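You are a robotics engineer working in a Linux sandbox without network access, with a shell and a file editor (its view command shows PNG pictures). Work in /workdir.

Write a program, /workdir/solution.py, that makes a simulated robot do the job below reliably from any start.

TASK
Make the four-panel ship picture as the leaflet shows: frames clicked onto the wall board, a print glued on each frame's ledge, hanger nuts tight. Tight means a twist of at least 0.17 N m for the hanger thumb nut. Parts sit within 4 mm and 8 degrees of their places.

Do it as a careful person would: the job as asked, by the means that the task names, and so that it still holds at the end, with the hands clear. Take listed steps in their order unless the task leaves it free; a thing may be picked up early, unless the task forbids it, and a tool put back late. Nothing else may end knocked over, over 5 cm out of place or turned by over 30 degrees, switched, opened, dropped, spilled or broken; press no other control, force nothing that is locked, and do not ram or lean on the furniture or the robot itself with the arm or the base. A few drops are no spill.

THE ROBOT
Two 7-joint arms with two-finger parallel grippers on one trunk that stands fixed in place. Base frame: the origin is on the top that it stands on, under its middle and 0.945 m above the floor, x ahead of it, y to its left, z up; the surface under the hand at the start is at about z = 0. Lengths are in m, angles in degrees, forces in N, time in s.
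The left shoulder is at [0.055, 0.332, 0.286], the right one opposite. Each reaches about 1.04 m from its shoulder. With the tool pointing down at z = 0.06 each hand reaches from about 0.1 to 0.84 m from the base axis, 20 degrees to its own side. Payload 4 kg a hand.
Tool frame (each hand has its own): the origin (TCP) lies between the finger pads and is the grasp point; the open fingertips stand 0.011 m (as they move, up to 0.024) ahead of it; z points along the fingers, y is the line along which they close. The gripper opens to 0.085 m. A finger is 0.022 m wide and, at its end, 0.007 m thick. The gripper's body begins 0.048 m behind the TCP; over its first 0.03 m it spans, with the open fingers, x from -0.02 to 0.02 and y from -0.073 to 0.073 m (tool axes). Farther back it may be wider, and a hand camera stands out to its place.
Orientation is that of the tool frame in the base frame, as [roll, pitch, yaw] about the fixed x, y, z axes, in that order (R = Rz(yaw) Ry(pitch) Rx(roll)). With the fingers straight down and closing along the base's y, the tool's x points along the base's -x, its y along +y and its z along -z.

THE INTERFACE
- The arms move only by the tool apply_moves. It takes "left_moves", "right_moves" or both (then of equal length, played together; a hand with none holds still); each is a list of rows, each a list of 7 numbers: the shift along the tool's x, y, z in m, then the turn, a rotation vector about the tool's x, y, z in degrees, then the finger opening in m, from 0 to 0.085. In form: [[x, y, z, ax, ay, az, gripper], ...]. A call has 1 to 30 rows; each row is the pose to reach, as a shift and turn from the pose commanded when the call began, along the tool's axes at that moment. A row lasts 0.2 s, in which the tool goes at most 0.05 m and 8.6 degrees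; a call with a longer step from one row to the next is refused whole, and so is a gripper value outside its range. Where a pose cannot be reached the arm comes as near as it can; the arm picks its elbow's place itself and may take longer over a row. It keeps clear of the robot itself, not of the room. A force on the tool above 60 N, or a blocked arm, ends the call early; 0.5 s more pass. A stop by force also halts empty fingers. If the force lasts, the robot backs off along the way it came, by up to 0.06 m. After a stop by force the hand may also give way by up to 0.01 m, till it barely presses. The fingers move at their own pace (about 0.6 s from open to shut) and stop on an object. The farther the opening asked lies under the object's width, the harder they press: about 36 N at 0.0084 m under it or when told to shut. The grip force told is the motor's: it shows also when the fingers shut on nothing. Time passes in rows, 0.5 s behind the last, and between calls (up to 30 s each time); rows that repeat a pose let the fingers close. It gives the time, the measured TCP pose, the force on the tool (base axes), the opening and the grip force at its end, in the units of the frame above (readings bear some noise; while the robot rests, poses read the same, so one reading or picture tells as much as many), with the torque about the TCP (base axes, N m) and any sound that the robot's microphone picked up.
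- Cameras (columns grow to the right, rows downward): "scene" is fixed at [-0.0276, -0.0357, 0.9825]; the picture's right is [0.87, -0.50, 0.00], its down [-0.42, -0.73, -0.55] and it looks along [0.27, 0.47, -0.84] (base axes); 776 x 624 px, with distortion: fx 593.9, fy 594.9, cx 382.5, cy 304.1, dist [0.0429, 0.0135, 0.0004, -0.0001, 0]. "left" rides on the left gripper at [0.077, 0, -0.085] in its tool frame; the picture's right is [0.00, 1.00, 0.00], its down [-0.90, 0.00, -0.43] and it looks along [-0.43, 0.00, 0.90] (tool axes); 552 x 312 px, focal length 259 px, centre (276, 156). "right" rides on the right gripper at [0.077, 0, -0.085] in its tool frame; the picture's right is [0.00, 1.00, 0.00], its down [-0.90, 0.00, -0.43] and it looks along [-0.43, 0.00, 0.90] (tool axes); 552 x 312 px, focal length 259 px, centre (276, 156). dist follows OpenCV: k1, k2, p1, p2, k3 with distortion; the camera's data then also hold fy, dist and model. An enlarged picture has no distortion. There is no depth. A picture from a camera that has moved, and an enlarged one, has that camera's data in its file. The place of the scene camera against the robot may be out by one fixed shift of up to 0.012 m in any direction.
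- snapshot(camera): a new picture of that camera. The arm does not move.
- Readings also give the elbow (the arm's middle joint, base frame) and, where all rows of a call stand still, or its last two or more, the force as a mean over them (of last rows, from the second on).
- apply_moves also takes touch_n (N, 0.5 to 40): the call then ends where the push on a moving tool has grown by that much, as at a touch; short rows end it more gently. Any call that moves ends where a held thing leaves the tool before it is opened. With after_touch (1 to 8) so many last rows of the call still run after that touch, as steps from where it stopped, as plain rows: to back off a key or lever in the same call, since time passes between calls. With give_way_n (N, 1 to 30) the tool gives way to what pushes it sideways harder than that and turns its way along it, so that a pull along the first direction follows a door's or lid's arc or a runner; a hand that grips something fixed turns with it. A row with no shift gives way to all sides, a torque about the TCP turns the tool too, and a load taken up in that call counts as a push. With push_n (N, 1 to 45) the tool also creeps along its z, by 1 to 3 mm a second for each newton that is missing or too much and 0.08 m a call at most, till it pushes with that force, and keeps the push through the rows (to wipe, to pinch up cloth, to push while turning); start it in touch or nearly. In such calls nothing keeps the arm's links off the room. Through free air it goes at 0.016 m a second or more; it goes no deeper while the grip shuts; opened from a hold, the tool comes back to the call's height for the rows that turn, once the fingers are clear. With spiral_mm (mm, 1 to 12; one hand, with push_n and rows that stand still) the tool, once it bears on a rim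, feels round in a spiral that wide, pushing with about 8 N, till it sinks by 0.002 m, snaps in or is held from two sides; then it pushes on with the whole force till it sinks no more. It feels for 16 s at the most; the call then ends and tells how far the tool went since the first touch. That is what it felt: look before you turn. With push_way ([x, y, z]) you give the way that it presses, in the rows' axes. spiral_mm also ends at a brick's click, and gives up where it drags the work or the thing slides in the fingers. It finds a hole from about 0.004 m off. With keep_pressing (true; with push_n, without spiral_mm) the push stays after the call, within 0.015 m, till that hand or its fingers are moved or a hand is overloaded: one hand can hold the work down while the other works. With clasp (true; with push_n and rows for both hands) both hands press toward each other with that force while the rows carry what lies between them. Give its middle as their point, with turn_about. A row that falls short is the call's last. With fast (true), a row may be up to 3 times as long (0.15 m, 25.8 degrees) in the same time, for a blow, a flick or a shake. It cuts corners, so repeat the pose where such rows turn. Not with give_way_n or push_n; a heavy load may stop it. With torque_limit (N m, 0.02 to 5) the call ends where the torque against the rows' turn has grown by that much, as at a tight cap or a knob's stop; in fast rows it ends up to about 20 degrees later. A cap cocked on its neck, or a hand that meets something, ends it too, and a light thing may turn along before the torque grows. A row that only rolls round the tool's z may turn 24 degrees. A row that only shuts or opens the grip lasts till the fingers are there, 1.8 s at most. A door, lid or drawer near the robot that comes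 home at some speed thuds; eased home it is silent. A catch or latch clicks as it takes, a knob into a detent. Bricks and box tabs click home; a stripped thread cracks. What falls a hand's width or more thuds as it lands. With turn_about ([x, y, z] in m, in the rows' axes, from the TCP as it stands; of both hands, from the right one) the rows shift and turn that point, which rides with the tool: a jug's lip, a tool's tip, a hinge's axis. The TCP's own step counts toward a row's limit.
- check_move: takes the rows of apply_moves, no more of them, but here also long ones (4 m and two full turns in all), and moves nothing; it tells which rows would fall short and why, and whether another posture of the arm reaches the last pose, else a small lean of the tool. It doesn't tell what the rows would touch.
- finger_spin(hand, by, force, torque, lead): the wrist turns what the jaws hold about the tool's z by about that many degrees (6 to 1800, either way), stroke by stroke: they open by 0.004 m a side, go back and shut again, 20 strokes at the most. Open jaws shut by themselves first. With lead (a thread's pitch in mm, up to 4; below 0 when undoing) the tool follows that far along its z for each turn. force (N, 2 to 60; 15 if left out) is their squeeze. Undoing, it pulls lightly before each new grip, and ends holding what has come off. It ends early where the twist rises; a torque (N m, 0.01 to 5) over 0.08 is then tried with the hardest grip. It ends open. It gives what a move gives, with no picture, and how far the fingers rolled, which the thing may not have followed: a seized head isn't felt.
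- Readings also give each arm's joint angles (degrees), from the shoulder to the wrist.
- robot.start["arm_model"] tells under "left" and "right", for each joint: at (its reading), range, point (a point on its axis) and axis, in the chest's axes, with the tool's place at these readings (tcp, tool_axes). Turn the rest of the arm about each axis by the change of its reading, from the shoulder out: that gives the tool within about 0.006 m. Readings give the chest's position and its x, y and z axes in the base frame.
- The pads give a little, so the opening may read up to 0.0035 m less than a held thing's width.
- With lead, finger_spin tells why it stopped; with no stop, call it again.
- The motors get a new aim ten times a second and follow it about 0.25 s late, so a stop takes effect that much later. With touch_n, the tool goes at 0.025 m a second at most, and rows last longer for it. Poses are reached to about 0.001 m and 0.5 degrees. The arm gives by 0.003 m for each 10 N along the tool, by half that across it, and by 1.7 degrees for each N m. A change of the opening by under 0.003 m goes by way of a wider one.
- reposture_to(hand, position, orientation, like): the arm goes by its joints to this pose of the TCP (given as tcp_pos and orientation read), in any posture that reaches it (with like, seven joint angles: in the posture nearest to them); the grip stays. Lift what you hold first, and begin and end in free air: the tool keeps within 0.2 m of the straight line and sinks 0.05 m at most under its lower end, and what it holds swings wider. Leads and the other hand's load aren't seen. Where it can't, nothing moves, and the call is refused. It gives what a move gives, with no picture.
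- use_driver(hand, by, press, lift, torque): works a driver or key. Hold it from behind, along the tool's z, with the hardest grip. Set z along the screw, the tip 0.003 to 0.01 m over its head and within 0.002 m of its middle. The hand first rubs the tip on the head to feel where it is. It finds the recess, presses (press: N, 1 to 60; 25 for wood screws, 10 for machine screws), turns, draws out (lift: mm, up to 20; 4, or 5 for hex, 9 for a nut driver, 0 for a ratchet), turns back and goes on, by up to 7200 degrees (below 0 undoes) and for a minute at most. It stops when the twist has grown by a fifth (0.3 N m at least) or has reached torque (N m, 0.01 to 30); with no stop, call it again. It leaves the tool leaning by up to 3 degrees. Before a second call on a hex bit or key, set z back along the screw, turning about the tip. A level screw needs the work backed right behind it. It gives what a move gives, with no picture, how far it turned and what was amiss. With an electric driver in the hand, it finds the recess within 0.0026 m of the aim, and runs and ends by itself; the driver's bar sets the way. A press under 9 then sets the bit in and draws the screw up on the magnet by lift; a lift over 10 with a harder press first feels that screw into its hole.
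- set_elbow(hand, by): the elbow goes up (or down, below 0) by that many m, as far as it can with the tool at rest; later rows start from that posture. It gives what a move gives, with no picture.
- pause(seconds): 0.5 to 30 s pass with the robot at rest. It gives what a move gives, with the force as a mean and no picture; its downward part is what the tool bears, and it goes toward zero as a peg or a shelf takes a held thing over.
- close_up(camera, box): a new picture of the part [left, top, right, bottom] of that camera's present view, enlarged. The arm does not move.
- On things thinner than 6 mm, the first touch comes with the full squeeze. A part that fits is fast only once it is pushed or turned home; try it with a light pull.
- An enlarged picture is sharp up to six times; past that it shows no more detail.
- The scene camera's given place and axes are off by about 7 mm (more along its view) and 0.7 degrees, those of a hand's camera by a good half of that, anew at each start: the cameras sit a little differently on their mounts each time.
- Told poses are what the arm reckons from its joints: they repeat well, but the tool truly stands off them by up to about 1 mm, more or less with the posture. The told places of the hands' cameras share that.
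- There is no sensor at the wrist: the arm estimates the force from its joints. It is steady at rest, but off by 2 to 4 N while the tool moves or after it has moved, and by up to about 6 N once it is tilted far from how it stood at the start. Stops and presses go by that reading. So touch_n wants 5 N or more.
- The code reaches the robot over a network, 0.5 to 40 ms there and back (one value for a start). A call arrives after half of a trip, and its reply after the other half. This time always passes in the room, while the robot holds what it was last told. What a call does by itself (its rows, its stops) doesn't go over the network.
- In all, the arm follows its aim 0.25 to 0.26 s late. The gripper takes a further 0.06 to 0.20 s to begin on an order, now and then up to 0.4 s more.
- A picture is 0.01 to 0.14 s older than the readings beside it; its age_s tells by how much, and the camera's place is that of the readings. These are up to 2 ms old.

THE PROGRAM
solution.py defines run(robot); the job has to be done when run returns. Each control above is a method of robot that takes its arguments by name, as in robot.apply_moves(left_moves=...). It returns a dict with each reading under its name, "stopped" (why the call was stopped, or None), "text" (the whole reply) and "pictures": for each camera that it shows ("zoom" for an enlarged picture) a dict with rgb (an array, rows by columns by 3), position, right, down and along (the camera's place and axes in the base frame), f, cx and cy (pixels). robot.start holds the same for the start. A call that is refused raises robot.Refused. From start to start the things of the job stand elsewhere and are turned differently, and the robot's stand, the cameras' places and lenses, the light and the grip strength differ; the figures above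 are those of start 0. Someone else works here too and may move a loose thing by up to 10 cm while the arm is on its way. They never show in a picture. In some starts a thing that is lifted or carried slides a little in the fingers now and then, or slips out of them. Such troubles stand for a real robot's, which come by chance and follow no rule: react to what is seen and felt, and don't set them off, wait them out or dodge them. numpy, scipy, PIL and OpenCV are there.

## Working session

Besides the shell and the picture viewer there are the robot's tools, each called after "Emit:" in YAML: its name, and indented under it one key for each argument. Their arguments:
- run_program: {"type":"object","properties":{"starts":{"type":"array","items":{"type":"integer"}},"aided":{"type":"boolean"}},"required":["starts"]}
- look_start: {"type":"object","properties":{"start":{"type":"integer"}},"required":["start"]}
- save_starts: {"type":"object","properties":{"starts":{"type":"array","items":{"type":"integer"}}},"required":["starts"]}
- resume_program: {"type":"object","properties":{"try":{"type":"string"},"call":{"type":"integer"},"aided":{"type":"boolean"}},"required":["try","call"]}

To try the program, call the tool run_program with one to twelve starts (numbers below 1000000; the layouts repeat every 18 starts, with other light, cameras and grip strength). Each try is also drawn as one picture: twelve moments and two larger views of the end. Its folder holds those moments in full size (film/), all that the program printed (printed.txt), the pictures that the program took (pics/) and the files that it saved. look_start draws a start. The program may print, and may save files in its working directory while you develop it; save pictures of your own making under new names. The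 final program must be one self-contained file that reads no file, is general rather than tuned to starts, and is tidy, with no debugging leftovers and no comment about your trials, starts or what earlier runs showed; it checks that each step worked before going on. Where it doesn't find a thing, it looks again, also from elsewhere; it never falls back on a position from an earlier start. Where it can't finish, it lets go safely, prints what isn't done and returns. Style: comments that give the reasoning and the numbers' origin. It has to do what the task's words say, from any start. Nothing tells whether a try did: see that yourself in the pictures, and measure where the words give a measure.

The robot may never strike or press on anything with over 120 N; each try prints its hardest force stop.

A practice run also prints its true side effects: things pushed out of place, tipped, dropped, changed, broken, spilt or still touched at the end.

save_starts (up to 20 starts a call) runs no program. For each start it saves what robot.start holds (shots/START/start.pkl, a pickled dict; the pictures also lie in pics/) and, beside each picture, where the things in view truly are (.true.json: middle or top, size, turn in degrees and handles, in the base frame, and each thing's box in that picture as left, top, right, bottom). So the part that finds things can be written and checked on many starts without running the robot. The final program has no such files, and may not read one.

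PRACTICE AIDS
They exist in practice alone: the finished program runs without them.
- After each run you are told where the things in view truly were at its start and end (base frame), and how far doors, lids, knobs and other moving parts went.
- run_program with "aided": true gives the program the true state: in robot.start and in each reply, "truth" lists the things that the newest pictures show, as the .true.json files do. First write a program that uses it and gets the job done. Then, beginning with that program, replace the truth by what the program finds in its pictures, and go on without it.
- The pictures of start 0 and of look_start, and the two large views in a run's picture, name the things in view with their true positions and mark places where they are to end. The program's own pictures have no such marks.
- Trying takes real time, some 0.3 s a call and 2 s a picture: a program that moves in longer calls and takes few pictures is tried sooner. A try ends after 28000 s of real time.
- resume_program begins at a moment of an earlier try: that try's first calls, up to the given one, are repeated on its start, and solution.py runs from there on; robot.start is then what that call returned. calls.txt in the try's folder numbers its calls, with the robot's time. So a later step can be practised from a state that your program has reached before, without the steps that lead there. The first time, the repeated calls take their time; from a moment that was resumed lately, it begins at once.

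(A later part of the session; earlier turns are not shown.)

```bash
cd /workdir && cat src/70_job.py | tail -n +331
```

```text
            costs += grip.costs + arm.other.cost_of_parking
            plans.append(Plan(costs.min(), arm, grip, tools[costs.argmin()], joints[costs.argmin()]))
        cost, arm, _, tool, joints = min(plans, key=lambda plan: plan.cost)
        if not np.isfinite(cost):
            raise OutOfReach(part)
        arm.other.park()
        arm.travel(joints)
        arm.line(shift(z=0.012) @ tool, opening)
        arm.creep(shift(z=-0.006) @ tool, 6, GENTLE)
        return arm, arm.pose[2, 3] - tool[2, 3]

    def height(self, part, opening, y=0.0):
        arm, high = self.feel(part, opening, y)
        arm.lift()
        return high

    def press_print(self, x):
        """Presses both ends of a print onto its glue. An end that is caught on the rim feels 3 to 5 mm high."""
        part, ends = self.parts[PRINT, x], np.array([-0.038, 0.038])
        for tried in range(3):
            highs = [self.height(part, 0.036, y) for y in ends]
            if max(highs) < 0.002:
                break
            move = self.misfit(part, self.parts[FRAME, x])
            if tried < 2:
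                self.ease_in(part, move, np.sign(ends[np.argmax(highs)]))
                continue
            off = np.hypot(gap(move @ part.pose, part.pose), np.mean(highs))
            if off > 0.004:  # what the task allows
                raise Trouble("the %s lies %.1f mm off its place" % (part.name, 1000 * off))
            print("The %s has stuck with one end raised, %.1f mm off its place." % (part.name, 1000 * off))
        for y in ends[::-1]:
            arm, _ = self.feel(part, 0.036, y)
            arm.press(10, rest=5)
            arm.lift()

    def misfit(self, part, frame):
        """The level move that takes a print to the middle of its frame; sight has that to 2 mm."""
        self.see_board()
        arm, _ = self.scout.look(part.pose[:3, 3], 0.2)
        view = arm.picture(frame.kind, frame.pose)
        lies = view.locate(part, part.pose, 0.005).pose
        middle = view.locate(frame, frame.pose, 0.003, SLIDING, [Thing(PRINT, lies @ shift(z=0.002))]).pose
        return into(middle, lies)

    def ease_in(self, part, move, end):
        """Draws a print by its raised end to the middle of its frame, then to and fro till it drops in.

        It has 1.5 mm of room all round, and the arm swallows about 2 mm of each stroke.
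        """
        arm, _ = self.feel(part, 0.036, end * 0.055)
        arm.press(8, rest=3)
        centred = move @ arm.aim
        for along in (-end * part.pose[:3, 1], part.pose[:3, 0]):
            for stroke in (0.004, -0.004, 0):
                arm.press(8, shift(0, 0, arm.aim[2, 3] - centred[2, 3]) @ shift(*stroke * along) @ centred)
        arm.lift()

    def turning_plan(self, nut):
        """How the nut is best turned, in strokes as long as wrist and room allow; and their length."""
        grip, plans = NUT_GRIP, []
        for arm, stroke in itertools.product(self.arms, (150, 120, 90, 60)):
            tools = nut.pose @ turn("z", np.arange(0, -stroke - 1, -15)) @ grip.poses[:, None]
            costs, joints = arm.postures(np.concatenate([LIFT @ tools[:, :1], tools], 1), grip.wide,
                                         skip=[self.board, *self.fitted, arm.other])
            costs += grip.costs + arm.other.cost_of_parking + 2000 / stroke
            plans.append((Plan(costs.min(), arm, grip, grip.poses[costs.argmin()], joints[costs.argmin()]), stroke))
        return min(plans, key=lambda plan: plan[0].cost)

    def tighten(self, x):
        """Runs the nut down, then turns on with the hardest grip till the pads slip on it.

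        The arm's reading of the twist errs by more than the 0.17 N m that is asked for, but slipping can be
        felt: the nut's corners then force the fingers open by up to 1.8 mm. That takes 0.3 N m or more.
        """
        self.mount(NUT, x)
        self.see_board()
        nut = self.parts[NUT, x]
        seat = nut.pose
        if not (self.scout.inspect(nut) and self.sits(nut, self.fitted[nut])):
            nut.doubtful = True
            del self.parts[NUT, x], self.fitted[nut]
            raise Trouble("the nut is not on its stud")
        nut.pose = flat(*nut.pose[:2, 3], 0.018 + NUT.size[2] / 2, yaw_of(seat))  # where it ends, on the hanger
        (cost, arm, grip, pose, joints), stroke = self.turning_plan(nut)
        if not np.isfinite(cost):
            raise OutOfReach(nut)
        arm.other.park()
        arm.grip(grip.wide)
        arm.travel(joints)
        if arm.creep(nut.pose @ pose) > 0.002:
            raise Trouble("the fingers met something by the nut")

        def sweep(angles):
            """Clockwise about the stud, and down with its pitch. Gives the fingers' opening at the end."""
            if arm.through([nut.pose @ flat(0, 0, -angle / 360000, -angle) @ pose for angle in angles]):
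                raise Trouble("the hand was stopped by the nut")
            return arm.opening

        angles, slipped = np.linspace(0, stroke, stroke // 8 + 2), False
        for turned in np.arange(0, NUT_TURNS + 3, stroke / 360):
            nearly_down = turned + stroke / 360 > NUT_TURNS - 0.3
            arm.grip(grip.shut if nearly_down else grip.width - 0.006)
            if not arm.holds(grip):
                raise Trouble("the nut is not between the fingers")
            least = arm.opening
            for steps in angles[1:, None] if nearly_down else [angles[1:]]:
                least = min(least, sweep(steps))
                slipped = nearly_down and arm.opening > least + 0.0007  # two steps of the reading
                if slipped:
                    break
            arm.grip(grip.wide)
            if slipped:
                break
            sweep(angles[-2::-1])
        else:
            raise Trouble("the nut does not get tight")
        arm.lift()
        high = self.height(nut, 0.01)
        if high > 0.002:
            raise Trouble("the nut is stuck %.1f mm over the hanger" % (1000 * high))

    # ------------------------------------------------------------ gluing

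    def hand_over(self, giver, grip):
        """The other hand takes the bottle in that grip, in free air between the arms; the nozzle points sideways."""
        bottle, taker, far = giver.held, giver.other, shift(z=-0.13)
        outward = np.sign((taker if grip is SIDE_GRIP else giver).chain.foot[1])
        meetings = np.array([shift(x, y, z) @ turn("z", outward * bearing) @ turn("y", dip) @ turn("z", roll)
                             for x, y, z, bearing, dip, roll in itertools.product(
                                 (0.3, 0.38), (-0.05, 0.05), (0.25, 0.35), (60, 90, 120), (90, 115), (140, 180, 220))])
        tools = meetings @ inverse(bottle.pose)
        costs, giving = giver.postures(np.stack([tools, tools @ far], 1), grip.wide, skip=[taker])
        plans = []
        for pose in grip.poses:
            tools = meetings @ pose
            more, taking = taker.postures(np.stack([tools @ far, tools], 1), grip.wide, skip=[giver])
            best = (costs + more).argmin()
            plans.append((costs[best] + more[best], pose, giving[best], taking[best]))
        cost, pose, giving, taking = min(plans, key=lambda plan: plan[0])
        if not np.isfinite(cost):
            raise Trouble("the hands find no place to meet")
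        giver.travel(giving)
        taker.grip(grip.wide)
        taker.travel(taking)
        taker.line(giver.pose @ bottle.pose @ pose @ shift(z=-0.05))
        if taker.creep(giver.pose @ bottle.pose @ pose, 8) < 0.003:
            taker.grip(grip.shut)
        if not taker.holds(grip):
            taker.grip(grip.wide)
            taker.line(taker.aim @ far)
            taker.park()
            raise Trouble("the %s hand did not get the bottle" % taker.side)
        if taker.squeeze < 18:  # grips differ in strength; in a weak one each slanting touch turns the bottle
            taker.grip(max(taker.opening - (taker.opening - grip.shut) * 22 / taker.squeeze, 0))
        taker.held, taker.hold, bottle.pose, giver.held = bottle, grip, inverse(pose), None
        giver.grip(giver.hold.wide)
        giver.line(giver.aim @ far)
        giver.park()

    def glue_age(self, x):
        return max(arm.time for arm in self.arms) - max(self.coats[x], default=-np.inf)

    def dab_spots(self, x):
        """In the board's frame. A new coat goes between the dabs of a dried one."""
        aside = (0, 0.014, -0.014)[len(self.coats[x]) % 3]
        return [on_board(x + u, SLOT_Y + v + aside, 0.031) for u, v in DABS]

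    def nozzle_plan(self, arm, x):
        """How the arm best holds the nozzle to a frame's ledges: pose is that of the tool at the frame's middle.

        The fingers centre the bottle along the line that they close along, so that should cross the ledge.
        """
        choices = list(itertools.product(range(0, 360, 45), (0, 15, -15, 30, -30)))
        poses = np.array([turn("z", b) @ turn("y", tilt) @ shift(z=NOZZLE) @ DOWN for b, tilt in choices])
        points = [on_board(x, SLOT_Y, 0.09), *self.dab_spots(x)]
        costs, joints = arm.postures(self.board.pose @ points @ poses[:, None], FOOT_GRIP.width, skip=[arm.other])
        costs += [10 * abs(np.cos(np.radians(b))) + 2 * TILT_COST * tilt ** 2 for b, tilt in choices]
        return Plan(costs.min(), arm, FOOT_GRIP, poses[costs.argmin()], joints[costs.argmin()])

    def glue(self, slots):
        """Dabs the ledges of those frames, and stands the bottle back."""
        bottle = self.standing_bottle()
        plans = [self.plan(bottle, bottle.pose, [bottle.pose], arms=[arm.other]) for arm in self.arms]
        costs = [plan.cost + sum(self.nozzle_plan(arm, x).cost for x in slots) for arm, plan in zip(self.arms, plans)]
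        if not np.isfinite(min(costs)):
            raise Trouble("the glue cannot be brought to the frames")
        arm, plan = self.arms[np.argmin(costs)], plans[np.argmin(costs)]
        bottle.pose = bottle.pose @ plan.pose @ inverse(SIDE)  # it is round: count its turn from the grip
        self.hand_over(self.pick(bottle, plan._replace(pose=SIDE)), FOOT_GRIP)
        for x in slots:
            self.dab(arm, x)
        self.stand_bottle(arm)
        self.standing_bottle()
        self.see_board()

    def dab(self, arm, x):
        """The nozzle leaves a dab wherever it touches; each touch also tells how far it stands out."""
        plan = self.nozzle_plan(arm, x)
        arm.travel(plan.joints)
        board, begun = self.board_from(arm), arm.time
        tools = [board @ spot @ plan.pose for spot in self.dab_spots(x)]
        tools.sort(key=lambda tool: -tool[:3, 3] @ tool[:3, 0])  # toward the camera's side first
        out, clear = 0.0, 0.02
        for tool in tools:
            arm.line(tool @ shift(z=-clear - out))
            if not arm.creep(tool @ shift(z=0.009 - out), 5, GENTLE):  # no farther: the board lies 17 mm lower
                raise Trouble("the nozzle missed the ledge")
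            out, clear = max((inverse(arm.pose) @ tool)[2, 3], -0.007), 0.012
            arm.line(tool @ shift(z=-clear - out))
        arm.line(LIFT @ (tools[-1] + tools[-2]) / 2)
        frame = board @ on_board(x, SLOT_Y, 0.025)
        if arm.picture(FRAME, frame).dabs(frame) < 2:  # the bottle hides the others
            raise Trouble("no glue shows on the ledge")
        self.coats[x].append(begun)

    def bottle_places(self, bottle):
        """Where it belongs, in all its turns. Until it is first taken up, that is where it is."""
        home = self.origins.get(BOTTLE, bottle.pose)
        return flat(*home[:2, 3], BOTTLE.size[2] / 2, yaw_of(home)) @ SPINS

    def stand_bottle(self, arm):
        if arm.hold is FOOT_GRIP:
            self.hand_over(arm, SIDE_GRIP)
            arm = arm.other
        bottle, places = arm.held, self.bottle_places(arm.held)
        as_it_was = np.isfinite(self.landings(arm, bottle, arm.hold, inverse(bottle.pose), places[:1])[0][0])
        self.set_down(arm, places[:1] if as_it_was else places)
        bottle.doubtful = True

    def standing_bottle(self, within=0.03):
        """The bottle. If it has fallen over or is not so near to its place, it is first stood up there."""
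        for _ in range(3):
            bottle = self.choose(BOTTLE, self.board.pose)
            places = self.bottle_places(bottle)
            if tilt_of(bottle.pose) < 15 and gap(bottle.pose, places[0]) < within:
                return bottle
            plan = self.plan(bottle, bottle.pose, places, False)
            if np.isfinite(plan.cost):
                self.stand_bottle(self.pick(bottle, plan))
                continue
            # No grip serves for that as it lies: it is first laid where a print would have room.
            places = np.concatenate(self.spots(Thing(PRINT, bottle.pose), places[0])[:3]) @ shift(z=0.0165)
            places = np.concatenate([places @ turn("x", side) @ spin for side in (90, -90) for spin in SPINS])
            self.set_down(self.pick(bottle, self.plan(bottle, bottle.pose, places, False)), places)
            bottle.doubtful = True
        raise Trouble("the bottle does not stay in its place")

    def move_bottle_away(self):
        """The bottle alone is tall enough to bar a hand's way. Tells whether it could go farther from the work."""
        bottle = self.choose(BOTTLE, self.board.pose)
        work = [thing for thing in self.room.things if thing.kind in SEATS or thing is self.board]

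        def aloofness(place):
            return min(0.15, *(to_box(place[:3, 3], thing.pose, thing.size) for thing in work))

        for place in sorted((spot[0] for spot in self.spots(bottle, bottle.pose)), key=lambda p: -aloofness(p)):
            plan = self.plan(bottle, bottle.pose, place @ SPINS)
            if np.isfinite(plan.cost) and aloofness(place) > aloofness(bottle.pose) + 0.02:
                self.set_down(self.pick(bottle, plan), place @ SPINS)
                bottle.doubtful = True
                return True
        return False

    def return_bottle(self):
        self.recover()
        if BOTTLE in self.origins:
            self.standing_bottle()

    def clear_hands(self):
        self.recover()
        for arm in self.arms:
            arm.park()


def run(robot):
    job = Job(robot)
    undone = list(itertools.dropwhile(lambda step: job.attempt(*step), job.steps()))
    tidying = [("leave the glue in its place", job.return_bottle), ("clear the hands", job.clear_hands)]
    undone += [step for step in tidying if not job.attempt(*step)]
    print("Not done: " + "; ".join(step[0] for step in undone) if undone else "The ship picture is finished.")
```

```bash
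cd /workdir && cat src/15_parts.py src/30_arm.py
```

```text
# ---------------------------------------------------------------- the parts

def rectangle(width, length, x=0.0, y=0.0):
    return np.array([[-1, -1], [1, -1], [1, 1], [-1, 1]]) * [width / 2, length / 2] + [x, y]


def circle(diameter, x=0.0, y=0.0, corners=20):
    angle = np.linspace(0, 2 * np.pi, corners, endpoint=False)
    return np.c_[np.cos(angle), np.sin(angle)] * diameter / 2 + [x, y]


def ramp(value, low, high):
    return np.clip((value - low) / (high - low), 0, 1)


class Kind:
    """A sort of thing: its box, its edges and its colour.

    loops are (corners, top, foot), heights over the underside; the first is the outline, the others are of
    another colour; steps are loops within one colour. A hole's corners run clockwise. foot is None where only
    the top edge shows. colour rates pixels by (red - green) and (green - blue), both as parts of the brightness,
    and by the brightness; the bench is (0, 0, 1). The thing looks the same every period degrees.
    """

    def __init__(self, name, size, period=180, colour=None, loops=(), steps=(), rests_at=0.0,
                 faintest=0.02, blur=0.0003):
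        self.name, self.size, self.period, self.colour = name, np.array(size), period, colour
        self.loops = loops or [(rectangle(*size[:2]), size[2], 0.0)]
        self.discs = [self.loops[0], *steps]
        self.rests_at = rests_at  # height of its underside as it is laid out
        self.faintest = faintest  # the least contrast that counts as an edge
        self.blur = blur  # the most that a search may blur it: close edges bear little, grain and pictures need much
        self.radius = norm(self.size[:2]) / 2
        samples = []  # points on the edges; the edge's direction; the way to the side face's other edge
        for corners, top, foot in [*self.loops, *steps]:
            for a, b in zip(corners, np.roll(corners, -1, 0)):
                along = np.r_[b - a, 0] / norm(b - a)
                count = int(norm(b - a) / np.clip(self.radius / 20, 0.0015, 0.005)) + 1
                for part in (np.arange(count) + 1) / (count + 1):
                    for z, other in [(top, top)] if foot is None else [(top, foot), (foot, top)]:
                        samples.append([[*(a + part * (b - a)), z - size[2] / 2], along, UP * (other - z)])
        self.points, self.tangents, self.sides = np.swapaxes(samples, 0, 1)

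    def rise(self, pose):
        """How high its middle is over what it lies on; the measure that stands most nearly upright counts."""
        return self.size[np.abs(pose[2, :3]).argmax()] / 2

    def edges(self, eye, focal):
        """Points, directions and worth of the edges seen from eye. The two of a thin side face run together."""
        sight = eye - self.points
        facing = (np.cross(self.tangents, UP) * sight).sum(1) / norm(sight)
        side = facing * norm(self.sides) * focal / norm(sight)  # its width in pixels
        seen = (side > 0.6) | (self.sides[:, 2] <= 0)
        return self.points[seen], self.tangents[seen], np.where((side > 0.6) & (side < 2.5), 0.25, 1)[seen]


class Knob(Kind):
    """A thing of stacked discs that may be seen from any side; its last loop is the bore."""

    def edges(self, eye, focal):
        sight = self.points + np.arange(0.0005, 0.03, 0.001)[:, None, None] * (eye - self.points) / norm(eye)
        out, up = norm(sight[..., :2]), sight[..., 2] + self.size[2] / 2
        inside = [(out < 0.96 * norm(corners[0])) & (foot < up) & (up < top) for corners, top, foot in self.discs]
        seen = ~np.any(inside, (0, 1))
        return self.points[seen], self.tangents[seen], np.ones(seen.sum())


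class Round(Kind):
    """A thing of upright round pieces, each given by its y and the (radius, height) of its corners."""

    def __init__(self, name, size, pieces, colour=None, loops=()):
        super().__init__(name, size, 1, colour, loops, blur=0.01)
        angle = np.radians(np.arange(0, 360, 10))
        outward = np.c_[np.cos(angle), np.sin(angle), 0 * angle]
        self.skins = []  # grids of points and their normals
        for y, piece in pieces:
            piece, rings = np.array(piece) - [0, size[2] / 2], []
            slopes = np.r_[-np.pi / 2, -np.arctan2(*np.diff(piece, axis=0).T), np.pi / 2]
            for i, corner in enumerate(piece):
                rings += [(*corner, slope) for slope in np.linspace(slopes[i], slopes[i + 1], 4)]
                if i + 1 < len(piece):
                    count = int(norm(piece[i + 1] - corner) / 0.002)
                    rings += [(*p, slopes[i + 1]) for p in np.linspace(corner, piece[i + 1], count + 2)[1:-1]]
            radius, z, slope = np.array(rings).T[:, :, None, None]
            self.skins.append((radius * outward + z * UP + [0, y, 0], np.cos(slope) * outward + np.sin(slope) * UP))

    def edges(self, eye, focal):
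        """Its outline is where the skin turns away from the eye."""
        points, tangents = [], []
        for skin, normals in self.skins:
            facing = (normals * (eye - skin)).sum(-1)
            turns = (facing * np.roll(facing, 1, 1) < 0) | (facing * np.vstack([facing[:1], facing[:-1]]) < 0)
            points.append(skin[turns])
            tangents.append(np.cross(normals[turns], eye - skin[turns]))
        points, tangents = np.vstack(points), np.vstack(tangents)
        sight = points + np.arange(0.005, 0.1, 0.005)[:, None, None] * (eye - points) / norm(eye - points)[:, None]
        inside = (norm(sight[..., :2]) < self.size[0] / 2 - 0.002) & (np.abs(sight[..., 2] + 0.023) < 0.037)
        seen = ~inside.any(0)  # the body hides what lies behind it
        return points[seen], tangents[seen] / norm(tangents[seen])[:, None], np.ones(seen.sum())


def wooden(red, yellow, bright):
    return ramp(red + yellow, 0.1, 0.26)


def brassy(red, yellow, bright):
    return ramp(yellow, 0.22, 0.45)


def printed(red, yellow, bright):
    """The prints are blue all over, but for the red ship."""
    return np.maximum(ramp(-yellow, 0.03, 0.13), ramp(red - yellow, 0.1, 0.3))


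# All sizes are measured on the parts; a frame's outline lies under a chamfer of 1.5 mm. The board's x runs
# along its row of frames, its y to the edge with the studs; each frame clicks over two clips.
SLOTS = (np.arange(4) - 1.5) * 0.089
SLOT_Y = -0.018
CLIPS = list(itertools.product(SLOTS, (SLOT_Y - 0.0505, SLOT_Y + 0.0505)))
STUDS = (-0.12, 0.12)
STUD_Y = 0.0905
BOARD = Kind("board", (0.37, 0.2, 0.014), 360, wooden,
             [(rectangle(0.37, 0.2), 0.014, 0.0)] + [(rectangle(0.0443, 0.0183, *at), 0.0197, 0.014) for at in CLIPS],
             faintest=0.035, blur=0.01)  # its grain has faint edges everywhere
FRAME = Kind("frame", (0.073, 0.148, 0.022), 180, lambda red, yellow, bright: ramp(-red - yellow, 0.06, 0.24),
             [(rectangle(0.073, 0.148), 0.0205, 0.0), (rectangle(0.045, 0.12)[::-1], 0.017, 0.0)],
             [(rectangle(0.061, 0.136)[::-1], 0.022, 0.017)])
# On the board, the clips hide the foot of a frame's window. Their own edges, unlike the rim's, have no doubles.
MOUNTED_FRAME = Kind("frame", FRAME.size, 180, FRAME.colour, [FRAME.loops[0], (*FRAME.loops[1][:2], None)]
                     + [(rectangle(0.0443, 0.0183, 0, y), 0.0057, None) for y in (-0.0505, 0.0505)])
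PRINT = Kind("print", (0.058, 0.133, 0.005), 180, printed, rests_at=0.018, blur=0.01)
PRINT_BACK = Kind("print", PRINT.size, 180, wooden, rests_at=0.01, blur=0.01)  # one that has fallen on its face
HANGER = Kind("hanger", (0.022, 0.052, 0.004), 360, brassy, [(rectangle(0.0214, 0.0514), 0.004, 0.0)] + [
    (circle(d + 0.0002, 0, y)[::-1], 0.004, 0.0) for d, y in ((0.009, 0.017), (0.0075, -0.004), (0.0056, -0.018))])
NUT = Knob("nut", (0.025, 0.025, 0.014), 30, brassy,  # a head on a collar
           [(circle(0.0252, corners=12), 0.014, 0.004), (circle(0.0065)[::-1], 0.014, 0.0)],
           [(circle(0.0135), 0.004, 0.0)])
BOTTLE = Round("glue bottle", (0.038, 0.038, 0.125),
               [(0, [(0.0165, 0), (0.019, 0.003), (0.019, 0.072), (0.0165, 0.079), (0.011, 0.085)]),
                (0, [(0.0099, 0.0857), (0.0099, 0.0955), (0.0041, 0.1), (0.0015, 0.126)])],
               lambda red, yellow, bright: ramp(-yellow, 0.15, 0.33),  # it is found by its violet cap
               [(circle(0.019), 0.095, None), (circle(0.038), 0.075, 0.0)])
STUD = Round("stud", (0.006, 0.032, 0.016),  # with the pin beside it
             [(0, [(0.003, 0), (0.003, 0.0148), (0.0018, 0.016)]),
              (-0.014, [(0.002, 0), (0.002, 0.003), (0.0012, 0.0038)])])
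HANGER_REST = Kind("hanger rest", (0.024, 0.15, 0.01), 180, wooden, blur=0.01)
PRINT_REST = Kind("print rest", (0.082, 0.157, 0.008), 180, wooden)  # the share of its base under one print
LEAFLET = Kind("leaflet", (0.3, 0.42, 0.002), blur=0.01)
LEAFLET_FOOT = Kind("leaflet", (0.03, 0.42, 0.006), 180,  # the white strip along its lower edge
                    lambda red, yellow, bright: ramp(-red - yellow, 0.02, 0.09) * ramp(bright, 0.6, 0.9))
LEAN = turn("y", -62) @ shift(0.15)  # from the middle of the leaflet's foot to that of its sheet


class Thing:
    """Something on the bench; its pose is that of the middle of its box."""

    def __init__(self, kind, pose, name=None):
        self.kind, self.pose, self.size, self.name = kind, pose, kind.size, name or kind.name
        self.doubtful = kind in (HANGER, PRINT)  # needs a close look; from afar their ends look alike
        self.eyes = []  # where it was looked at from: a look that is repeated is taken from elsewhere
        self.snags = []  # where fingertips were stopped on their way to it
        self.motifs = Counter()  # of a print: how many views showed which
        self.marks = []  # of a print: points of its picture, and their looks, from each close view

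    def identify(self, view, votes=1):
        """Names a print after what most views of it have shown, and turns its pose to have y to the sky."""
        if self.kind is PRINT and not self.marks:
            motif, self.pose = view.motif(self.pose)
            self.motifs[motif] += votes
            self.name = self.motifs.most_common(1)[0][0]

    def learn(self, view):
        if self.kind is PRINT and len(self.marks) < 3:
            self.marks.append(view.marks(self.pose))

    @property
    def traceable(self):
        return self.kind is PRINT and bool(self.marks)

    @property
    def foot(self):
        return self.pose[2, 3] - self.kind.rise(self.pose)

    @property
    def top(self):
        return self.pose[2, 3] + self.kind.rise(self.pose)


# ---------------------------------------------------------------- moving an arm

OPEN = 0.085
BACK = shift(z=-0.08)  # the tool comes to a thing, and leaves it, along its own axis
LIFT = shift(z=0.06)  # what it holds goes straight up and down
GENTLE = 0.0015  # a row's length where a touch is meant: the stop comes 0.25 s late, and each mm adds 3 N
WORK_MARGIN = 0.009  # free distance asked of a working pose
WAY_MARGIN = 0.025  # and of the way there
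CAMERA = shift(0.077, 0, -0.0844) @ turn("y", -25.5) @ turn("z", 90)  # in the tool frame
JOINT_WEIGHTS = np.array([1, 1, 1, 1, 0.6, 0.8, 0.4])  # what a degree of each joint costs


class Arm:
    def __init__(self, robot, side, room):
        self.robot, self.side, self.room = robot, side, room
        self.chain = Chain(robot.start, side)
        outward = np.sign(self.chain.foot[1])
        self.home = np.array([70 * outward, -5, 0, 100, 0, 85, 70 * outward]) * self.chain.signs
        self.mount = np.eye(4)  # where the camera truly sits, from where it is told to
        self.tint = None  # the bench's colour in that camera
        self.held = None  # the thing between the fingers; its pose is then given in the tool frame
        self.hold = None  # the Grip that it is held in
        self.bias = np.zeros(3)  # from the TCP as it is read to where the camera's told place has it
        self.read(robot.start)
        self.aim = self.pose  # the pose last commanded: rows count from it
        self.order = OPEN  # the opening last commanded
        room.arms.append(self)

    def read(self, reply):
        rotation = Rotation.from_euler("xyz", reply[self.side + "_orientation"], degrees=True)
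        self.pose = pose_of(reply[self.side + "_tcp_pos"] + self.bias, rotation.as_matrix())
        self.joints = np.array(reply[self.side + "_joint angles"], float)
        self.opening = reply[self.side + "_gripper_width"]
        self.squeeze = reply[self.side + "_grip_force"]
        self.text, self.time = reply["text"], reply["time_s"]
        return reply

    @property
    def other(self):
        return next(arm for arm in self.room.arms if arm is not self)

    @property
    def load(self):
        return NO_LOAD if self.held is None else box_balls(self.held.pose, self.held.size)

    @property
    def cost_of_parking(self):
        return 0.03 * np.abs(self.joints - self.home) @ JOINT_WEIGHTS

    def capsules(self, joints):
        places, tool = (a[0] for a in self.chain.forward(joints))
        return ((places[0] * [1, 1, 0], places[1], FOOT_RADIUS), (places[1], places[3], 0.07),
                (places[3], places[5], 0.07), (places[5], tool[:3, 3], 0.11))

    def postures(self, poses, opening=OPEN, load=NO_LOAD, skip=()):
        """Rates m sequences of k tool poses (m, k, 4, 4) that are to be gone through in line.

        Gives each one's cost (inf if it cannot be done) and the best joints for its first pose.
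        """
        poses = np.asarray(poses)
        elbows, flips = np.repeat(Chain.ELBOWS, 2), np.tile([1.0, -1.0], len(Chain.ELBOWS))
        joints = self.chain.solve(poses[:, None], elbows[:, None], flips[:, None])
        slack = self.chain.slack(joints).min(-1)
        good = slack > 4
        good &= (np.abs(np.diff(np.nan_to_num(joints), axis=2)) < 70).all((2, 3))
        free = np.zeros(good.shape)
        if good.any():
            free[good] = self.room.clearance(self, joints[good].reshape(-1, 7), hand_balls(opening, load),
                                             True, skip).reshape(good.sum(), -1).min(1)
        way = np.abs(np.nan_to_num(joints[:, :, 0]) - self.joints) @ JOINT_WEIGHTS
        cost = (0.03 * way + 0.08 * np.abs(elbows) + 0.6 * np.maximum(15 - slack, 0)
                + 500 * np.maximum(WAY_MARGIN - free, 0))
        cost[~good | (free < WORK_MARGIN)] = np.inf
        best, each = cost.argmin(1), np.arange(len(poses))
        return cost[each, best], joints[each, best, 0]

    def detours(self, goal, spread, random):
        """Free postures round the way to the goal: every other one has the tool low, and turned as on that way."""
        part = random.random((300, 1))
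        vias = self.joints + part * (goal - self.joints)
        tools, (first, last) = self.chain.forward(vias)[1], self.chain.forward([self.joints, goal])[1][:, :3, 3]
        tools[:, :3, 3] = first + part * (last - first) + random.normal(0, spread / 400, (300, 3))
        tools[:, 2, 3] = max(first[2], last[2]) + random.uniform(0, spread / 300, 300)
        low = self.chain.solve(tools, vias[:, 2], np.sign(vias[:, 5]))
        vias = np.vstack([low[::2], vias[1::2] + random.normal(0, spread, (150, 7))])
        vias = vias[self.chain.slack(vias) > 5]
        return vias[self.room.clearance(self, vias, hand_balls(self.opening, self.load)) > WAY_MARGIN]

    def route(self, goal):
        """Postures between which straight moves of the joints lead to the goal in free air."""
        balls, ends = hand_balls(self.opening, self.load), np.array([self.joints, goal])
        margins = np.minimum(self.room.clearance(self, ends, balls) - 0.003, WAY_MARGIN)
        end_tools = self.chain.forward(ends)[1]

        def lengths(froms, tos):
            """In degrees, or inf where the way is barred. Near either end it may be as tight as that end is.

            A load is kept low and level, so that a fall does no harm: 30 mm or 15 degrees more double a length.
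            """
            part = np.linspace(0, 1, 26)[:, None]
            joints = froms[..., None, :] + part * (tos - froms)[..., None, :]
            shape, joints = joints.shape[:-1], joints.reshape(-1, 7)
            eased = margins + 0.001 * np.maximum(np.abs(joints[:, None] - ends).max(2) - 8, 0)
            free = self.room.clearance(self, joints, balls) >= np.minimum(eased.min(1), WAY_MARGIN)
            weight = np.where(free, 1, np.inf)
            if self.held is not None:
                tools = self.chain.forward(joints)[1]
                lean = np.degrees(np.arccos(np.clip(tools[:, 2, :3] @ end_tools[0, 2, :3], -1, 1)))
                weight += np.maximum(tools[:, 2, 3] - end_tools[:, 2, 3].max(), 0) / 0.03 + lean / 15
            return (norm((tos - froms) * JOINT_WEIGHTS) + 5) * weight.reshape(shape).mean(-1)

        best, shortest, random = [goal], lengths(*ends), np.random.default_rng(0)
        for spread in (12, 25, 45, 70):
            if np.isfinite(shortest) and (self.held is None or spread > 45):
                break
            vias = self.detours(goal, spread, random)
            out, home = lengths(self.joints, vias), lengths(vias, goal)
            ways = [(length, [via, goal]) for length, via in zip(out + home, vias)]
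            pairs = np.add.outer(out, home) + norm((vias[:, None] - vias) * JOINT_WEIGHTS)
            i, j = np.unravel_index(np.argsort(pairs, None)[:200], pairs.shape)
            totals = out[i] + lengths(vias[i], vias[j]) + home[j]
            ways += [(length, [*pair, goal]) for length, *pair in zip(totals, vias[i], vias[j])]
            shortest, best = min([(shortest, best), *ways], key=lambda way: way[0])
        if not np.isfinite(shortest):
            raise Trouble("no free way for the %s arm" % self.side)
        return best

    def hop(self, goal):
        """One straight move of the joints, halved while it is more than reposture_to takes."""
        part = np.linspace(0, 1, 13)[:, None]
        tool = self.chain.forward(self.joints + part * (goal - self.joints))[1]
        path = tool[:, :3, 3]
        bulge = norm(path - path[0] - part * (path[-1] - path[0])).max()
        sag = min(path[0, 2], path[-1, 2]) - path[:, 2].min()
        size = np.abs((goal - self.joints) * JOINT_WEIGHTS).max()
        if bulge < 0.12 and sag < 0.03 and size < 75:
            try:
                angles = Rotation.from_matrix(tool[-1, :3, :3]).as_euler("xyz", degrees=True)
                reply = self.read(self.robot.reposture_to(
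                    hand=self.side, position=(path[-1] - self.bias).tolist(),
                    orientation=angles.tolist(), like=goal.tolist()))
            except self.robot.Refused as refusal:
                if size < 15:
                    raise Trouble("a move of the %s arm was refused: %s" % (self.side, refusal))
            else:
                self.aim = self.pose if reply["stopped"] else tool[-1]
                if reply["stopped"]:
                    raise Trouble("the %s arm was stopped: %s" % (self.side, reply["stopped"]))
                return
        self.hop((self.joints + goal) / 2)
        self.hop(goal)

    def travel(self, goal):
        """Goes to a posture; fingers and load first come straight up from between the things."""
        balls = hand_balls(self.opening, self.load)
        lowest = (carry(self.pose, balls[:, :3])[:, 2] - balls[:, 3]).min()
        if lowest < Room.CLUTTER:
            self.line(shift(z=Room.CLUTTER + 0.02 - lowest) @ self.aim)
        if np.abs(goal - self.joints).max() > 0.3:
            for joints in self.route(goal):
                self.hop(joints)

    def rows(self, rows, **options):
        """Plays rows; gives why they were stopped, if they were."""
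        reply = self.read(self.robot.apply_moves(**{self.side + "_moves": rows}, **options))
        self.order = rows[-1][6]
        if reply["stopped"] or "push_n" in options or "out of reach" in self.text:
            self.aim = self.pose
        else:
            last = Rotation.from_rotvec(rows[-1][3:6], degrees=True).as_matrix()
            self.aim = self.aim @ pose_of(rows[-1][:3], last)
        return reply["stopped"]

    def line(self, pose=None, opening=None, step=0.03, rest=0, **options):
        """Takes the tool straight to a pose. With options a stop is told, otherwise it is trouble."""
        pose = self.aim if pose is None else pose
        opening = self.order if opening is None else opening
        while True:
            move = inverse(self.aim) @ pose
            whole = np.r_[move[:3, 3], rotvec_of(move)]
            count = int(max(norm(whole[:3]) / step, norm(whole[3:]) / 8) + 1)
            rows = [[*(whole * min((i + 1) / count, 1)).tolist(), float(opening)]
                    for i in range(count + rest)]
            stopped = self.rows(rows[:30], **options)
            if stopped and self.held is None and "left the tool" in stopped:  # told of what they only pressed on
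                continue
            if stopped and not options:
                raise Trouble("the %s arm was stopped: %s" % (self.side, stopped))
            if stopped or len(rows) <= 30 or "out of reach" in self.text:
                return stopped

    def through(self, poses, **options):
        """Plays up to 30 poses, a row each."""
        moves = inverse(self.aim) @ poses
        return self.rows([[*move[:3, 3].tolist(), *rotvec_of(move).tolist(), self.order] for move in moves], **options)

    def creep(self, pose, force=6, step=0.004):
        """Goes slowly toward a pose; gives by how much it fell short, because it touched something."""
        stopped = self.line(pose, step=step, touch_n=force)
        if stopped and "as was asked" not in stopped:
            raise Trouble("the %s arm was stopped: %s" % (self.side, stopped))
        return norm((self.pose - pose)[:3, 3]) if stopped else 0.0

    def true_up(self, pose):
        """Friction leaves the tool up to 1 mm and half a degree off its aim; aims past the pose by that."""
        for _ in range(2):
            miss = inverse(self.pose) @ pose
            if gap(self.pose, pose) > 0.0005 or norm(rotvec_of(miss)) > 0.4:
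                self.line(self.aim @ miss)

    def grip(self, opening):
        self.line(opening=opening)

    def holds(self, grip):
        """Whether the fingers have stopped on something as wide as the grip expects. The pads give 3.5 mm."""
        return max(grip.shut + 0.001, grip.width - 0.004) < self.opening < grip.width + 0.003

    def check_load(self):
        if not self.holds(self.hold):
            raise Trouble("the %s has slipped" % self.held.name)

    def lift(self):
        self.line(LIFT @ self.aim)

    def press(self, force, pose=None, **options):
        """Bears straight down with a force, on the spot or along the way to a pose."""
        self.line(pose, step=0.001, push_n=force, push_way=(-self.pose[2, :3]).tolist(), **options)

    def back_off(self):
        self.line(self.aim @ BACK)

    def park(self):
        """Folds the arm up on its own side, where it hides nothing and hinders nobody."""
        if np.abs(self.joints - self.home).max() > 10:
            self.travel(self.home)

    def picture(self, kind=None, pose=None):
        """A view through the hand camera; enlarged, if a thing is given, to that and 10 mm round it."""
        whole = self.robot.start["pictures"][self.side]
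        size = frame = np.array(whole["rgb"].shape[1::-1])
        if kind is not None:
            corners = CORNERS * (kind.size / 2 + [0.01, 0.01, 0])
            seen = carry(inverse(self.pose @ CAMERA @ self.mount) @ pose, corners)
            pixels = np.clip(frame / 2 + whole["f"] * seen[:, :2] / np.maximum(seen[:, 2:], 0.01), 0, frame)
            size = np.clip((np.ptp(pixels, axis=0) / frame).max(), 1 / 6, 1) * frame
        if size[0] > 0.9 * frame[0]:
            view = View(self.robot.snapshot(camera=self.side)["pictures"][self.side], self)
        else:
            corner = np.clip((pixels.min(0) + pixels.max(0) - size) / 2, 0, frame - size)
            box = np.rint([*corner, *(corner + size)]).astype(int).tolist()
            view = View(self.robot.close_up(camera=self.side, box=box)["pictures"]["zoom"], self)
        self.bias += 0.25 * (view.tool - self.pose)[:3, 3]
        self.pose = view.tool
        return view
```

```bash
cd /workdir && cat runs/048_start229/printed.txt; ls runs/048_start229; wc -l runs/048_start229/calls.txt; grep -n -i "force\|stop" runs/048_start229/calls.txt | head; cat runs/048_start228/printed.txt; cat dev/mk.sh; ls dev
```

```text
click on frame 1: the left arm was stopped: stopped (left hand): the held thing left the tool; the commanded pose is now the measured one
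put on hanger 1: the hanger is not between the fingers
put on hanger 1: the hanger is not between the fingers
put on hanger 1: the hanger is not between the fingers
put on hanger 1: the hanger is not between the fingers
put on hanger 1: the hanger is not between the fingers
put on hanger 1: the left arm was stopped: stopped in row 1 (left hand): the force on the tool passed its limit at 60 N (the readings are from after the stop); the commanded pose is now the measured one
put on hanger 1: the hanger is not between the fingers
put on hanger 1: the hanger is not between the fingers
put on hanger 1: the hanger is not between the fingers
put on hanger 1: the hanger is not between the fingers
Not done: put on hanger 1; put on hanger 2; put on nut 1; tighten nut 1; put on nut 2; tighten nut 2
calls.txt
film
film.png
pics
printed.txt
solution.py
775 runs/048_start229/calls.txt
The bow print has stuck with one end raised, 3.2 mm off its place.
put on hanger 1: the hanger does not go home
put on hanger 1: the hanger cannot be brought to its place in this grip
put on hanger 1: the hanger cannot be brought to its place in this grip
put on hanger 1: the hanger cannot be brought to its place in this grip
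put on hanger 1: the hanger cannot be brought to its place in this grip
put on hanger 1: the hanger cannot be brought to its place in this grip
put on hanger 1: the hanger cannot be brought to its place in this grip
put on hanger 1: the hanger cannot be brought to its place in this grip
put on hanger 1: the hanger cannot be brought to its place in this grip
put on hanger 1: the hanger cannot be brought to its place in this grip
leave the glue in its place: the hanger cannot be brought to its place in this grip
leave the glue in its place: the hanger cannot be brought to its place in this grip
leave the glue in its place: the hanger cannot be brought to its place in this grip
leave the glue in its place: the hanger cannot be brought to its place in this grip
leave the glue in its place: the hanger cannot be brought to its place in this grip
leave the glue in its place: the hanger cannot be brought to its place in this grip
leave the glue in its place: the hanger cannot be brought to its place in this grip
leave the glue in its place: the hanger cannot be brought to its place in this grip
leave the glue in its place: the hanger cannot be brought to its place in this grip
leave the glue in its place: the hanger cannot be brought to its place in this grip
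clear the hands: the hanger cannot be brought to its place in this grip
clear the hands: the hanger cannot be brought to its place in this grip
clear the hands: the hanger cannot be brought to its place in this grip
clear the hands: the hanger cannot be brought to its place in this grip
clear the hands: the hanger cannot be brought to its place in this grip
clear the hands: the hanger cannot be brought to its place in this grip
clear the hands: the hanger cannot be brought to its place in this grip
clear the hands: the hanger cannot be brought to its place in this grip
clear the hands: the hanger cannot be brought to its place in this grip
clear the hands: the hanger cannot be brought to its place in this grip
Not done: put on hanger 1; put on hanger 2; put on nut 1; tighten nut 1; put on nut 2; tighten nut 2; leave the glue in its place; clear the hands
#!/bin/bash
# mk.sh [experiment.py] : program + debugging + experiment -> solution.py
cd /workdir; cat src/[0-9]*.py dev/dbg.py dev/dbg2.py "$@" > solution.py; python3 -c "import ast;ast.parse(open('solution.py').read())"
a47.py
a48.py
ages.py
b48.py
bench.py
c48.py
cam.py
d48.py
data.py
dbg.py
dbg2.py
drawlay.py
drops.py
dry.py
e1.py
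e2.py
e3.py
e4.py
e48.py
e5.py
e6.py
e7.py
ed.py
ev.sh
extra.json
f48.py
feas.py
g1.py
g2.py
g3.py
g48.py
geo.py
h48.py
k.py
kin.py
kk.py
kt.py
l.sh
last.sh
lay.py
lg.sh
m0L.npy
mast.py
mk.sh
mon.py
mont.py
motif.py
motif2.py
off.py
prints.pkl
r.py
reach.py
rp.py
rq.py
rq2.py
rq3.py
s.sh
st.py
t.py
t1.py
t_al.py
t_b.py
t_b2.py
t_board.py
t_board_v.py
t_c.py
t_c2.py
t_l.py
t_lf.py
t_load.py
t_load_new.py
t_mark.py
t_mark2.py
t_mark_v.py
t_print.py
t_print2.py
t_print3.py
t_print_v.py
t_res.py
t_s.py
t_sh.py
t_stud.py
t_sv.py
t_tol.py
t_z.py
tt.py
v.sh
var.py
x0.py
x38.py
x39.py
x40.py
x41.py
x42.py
x43.py
x47.py
x_off.py
x_slip.py
xl.py
```

```bash
cd /workdir && tail -n 130 runs/048_start229/calls.txt | cut -c1-260 | head -80; cat src/20_kin.py | sed -n 1,80p
```

```text
646 1275.9 s reposture_to
647 1275.9 s close_up
648 1276.7 s apply_moves
649 1280.5 s reposture_to
650 1281.2 s apply_moves
651 1281.2 s close_up
652 1282.3 s apply_moves
653 1282.3 s close_up
654 1284.5 s apply_moves
655 1285.6 s apply_moves
656 1286.9 s apply_moves
657 1288.0 s apply_moves
658 1289.2 s apply_moves
659 1290.5 s apply_moves
660 1295.2 s reposture_to
661 1295.2 s close_up
662 1298.6 s reposture_to
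663 1301.6 s reposture_to
664 1301.6 s close_up
665 1303.3 s apply_moves
666 1304.0 s apply_moves
667 1306.8 s reposture_to
668 1309.5 s reposture_to
669 1309.6 s close_up
670 1310.3 s apply_moves
671 1313.8 s reposture_to
672 1314.5 s apply_moves
673 1314.5 s close_up
674 1315.5 s apply_moves
675 1315.5 s close_up
676 1317.7 s apply_moves
677 1318.8 s apply_moves
678 1320.2 s apply_moves
679 1321.1 s apply_moves
680 1322.2 s apply_moves
681 1323.5 s apply_moves
682 1327.0 s reposture_to
683 1327.0 s close_up
684 1329.8 s reposture_to
685 1329.8 s close_up
686 1349.4 s reposture_to
687 1349.4 s snapshot
688 1353.3 s reposture_to
689 1353.4 s close_up
690 1365.9 s apply_moves
691 1366.6 s apply_moves
692 1372.0 s reposture_to
693 1372.0 s close_up
694 1372.8 s apply_moves
695 1376.3 s reposture_to
696 1380.5 s reposture_to
697 1381.2 s apply_moves
698 1381.2 s close_up
699 1382.2 s apply_moves
700 1382.2 s close_up
701 1384.4 s apply_moves
702 1385.5 s apply_moves
703 1386.8 s apply_moves
704 1387.9 s apply_moves
705 1389.0 s apply_moves
706 1390.3 s apply_moves
707 1393.6 s reposture_to
708 1396.7 s reposture_to
709 1396.7 s close_up
710 1401.1 s reposture_to
711 1401.2 s close_up
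712 1414.0 s apply_moves
713 1414.8 s apply_moves
714 1417.4 s reposture_to
715 1420.1 s reposture_to
716 1420.1 s close_up
717 1420.9 s apply_moves
718 1425.4 s reposture_to
719 1428.5 s reposture_to
720 1429.2 s apply_moves
721 1429.3 s close_up
722 1430.2 s apply_moves
723 1430.2 s close_up
724 1432.4 s apply_moves
725 1433.5 s apply_moves


# ---------------------------------------------------------------- kinematics and room

def tip_ahead(opening):
    """How far the fingertips stand ahead of the TCP: they swing on 57 mm links."""
    return np.sqrt(0.0571 ** 2 - (opening / 2 - 0.0049) ** 2) - 0.0327


class Chain:
    """One arm's joints. Stretched upright, their axes alternate between z and y."""

    ELBOWS = np.array([0.0, -20, 20, -45, 45, -70, 70])  # third-joint angles to choose from

    def __init__(self, start, side):
        model = start["arm_model"][side]
        points = np.vstack([model["point"], model["tcp"]]) + start["chest position"]
        axes = np.array(model["axis"], float)
        for i in range(7):
            back = Rotation.from_rotvec(-model["at"][i] * axes[i] / norm(axes[i]), degrees=True)
            points[i + 1:] = points[i] + back.apply(points[i + 1:] - points[i])
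            axes[i:] = back.apply(axes[i:])
        self.signs = np.sign(axes.sum(axis=1))
        self.limits = np.array(model["range"], float)
        self.foot = points[0]
        self.links = np.diff(points, axis=0)

    def forward(self, joints):
        """Places of the joints (n, 7, 3) and poses of the tool (n, 4, 4)."""
        joints = np.atleast_2d(joints)
        pose, places = shift(*self.foot)[None].repeat(len(joints), 0), []
        for i in range(7):
            places.append(pose[:, :3, 3])
            pose = pose @ turn("zy"[i % 2], self.signs[i] * joints[:, i]) @ shift(*self.links[i])
        return np.stack(places, 1), pose @ turn("z", 180)

    def solve(self, poses, elbow, flip):
        """Joint angles for tool poses, given the third joint and the wrist's sense (+1 or -1).

        Closed form: the distance of the wrist fixes joint 4, its direction joints 1 and 2, and
        what is left of the turn joints 5 to 7. All three arguments broadcast; NaN is no reach.
        """
        upper, fore = self.links[1:3, 2].sum(), self.links[3:5, 2].sum()
        a, b = self.links[0:2, 1].sum(), self.links[2:4, 1].sum()  # sideways steps in the arm
        wrist = poses[..., :3, 3] - poses[..., :3, 2] * self.links[5:, 2].sum()
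        x, y, z = np.moveaxis(wrist - self.foot - UP * self.links[0, 2], -1, 0)
        t3 = np.radians(elbow * self.signs[2])
        rest = x * x + y * y + z * z - a * a - b * b - upper ** 2 - fore ** 2 - 2 * a * b * np.cos(t3)
        u, v = 2 * upper * fore, 2 * a * fore * np.sin(t3)
        with np.errstate(invalid="ignore"):
            t4 = np.arctan2(v, u) + np.arccos(rest / np.hypot(u, v))
            vx = fore * np.sin(t4) * np.cos(t3) - b * np.sin(t3)
            vy = fore * np.sin(t4) * np.sin(t3) + b * np.cos(t3) + a
            out = np.sqrt(x * x + y * y - vy * vy)
        t2 = np.arctan2(out, z) - np.arctan2(vx, upper + fore * np.cos(t4))
        t1 = np.arctan2(y, x) - np.arctan2(vy, out)
        first = np.degrees(np.broadcast_arrays(t1, t2, t3, t4))
        arm = turn("z", first[0]) @ turn("y", first[1]) @ turn("z", first[2]) @ turn("y", first[3])
        w = np.swapaxes(arm[..., :3, :3], -1, -2) @ (poses @ turn("z", 180))[..., :3, :3]
        last = np.degrees(np.broadcast_arrays(
            np.arctan2(flip * w[..., 1, 2], flip * w[..., 0, 2]),
            flip * np.arccos(np.clip(w[..., 2, 2], -1, 1)),
            np.arctan2(flip * w[..., 2, 1], -flip * w[..., 2, 0])))
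        return wrap(np.stack(np.broadcast_arrays(*first, *last), -1) * self.signs)

    def slack(self, joints):
        """Degrees to the nearest stop; a nearly stretched elbow or wrist counts as one."""
        room = np.minimum(joints - self.limits[:, 0], self.limits[:, 1] - joints).min(-1)
        stretched = np.minimum(joints[..., 3] - 15, np.abs(joints[..., 5]) - 8)
        return np.nan_to_num(np.minimum(room, stretched), nan=-1.0)


# The arm is covered with balls, rows of (x, y, z, radius). Six each lie along upper arm and
# forearm; those of wrist, gripper body and cameras are in the tool frame.
FOOT_RADIUS = 0.048
LINK_RADII = [0.052, 0.046, 0.046, 0.048, 0.055, 0.068, 0.055, 0.044, 0.042, 0.042, 0.05, 0.056]
HAND_BALLS = np.array([
    [0, 0, -0.26, 0.044], [0, 0, -0.21, 0.042], [0, 0, -0.16, 0.042], [0, 0, -0.12, 0.043],
    [0, 0, -0.085, 0.039], [0.052, 0.026, -0.155, 0.026], [0.052, -0.026, -0.155, 0.026],
    [0.05, 0, -0.11, 0.02], [0.083, 0, -0.096, 0.024]])
```

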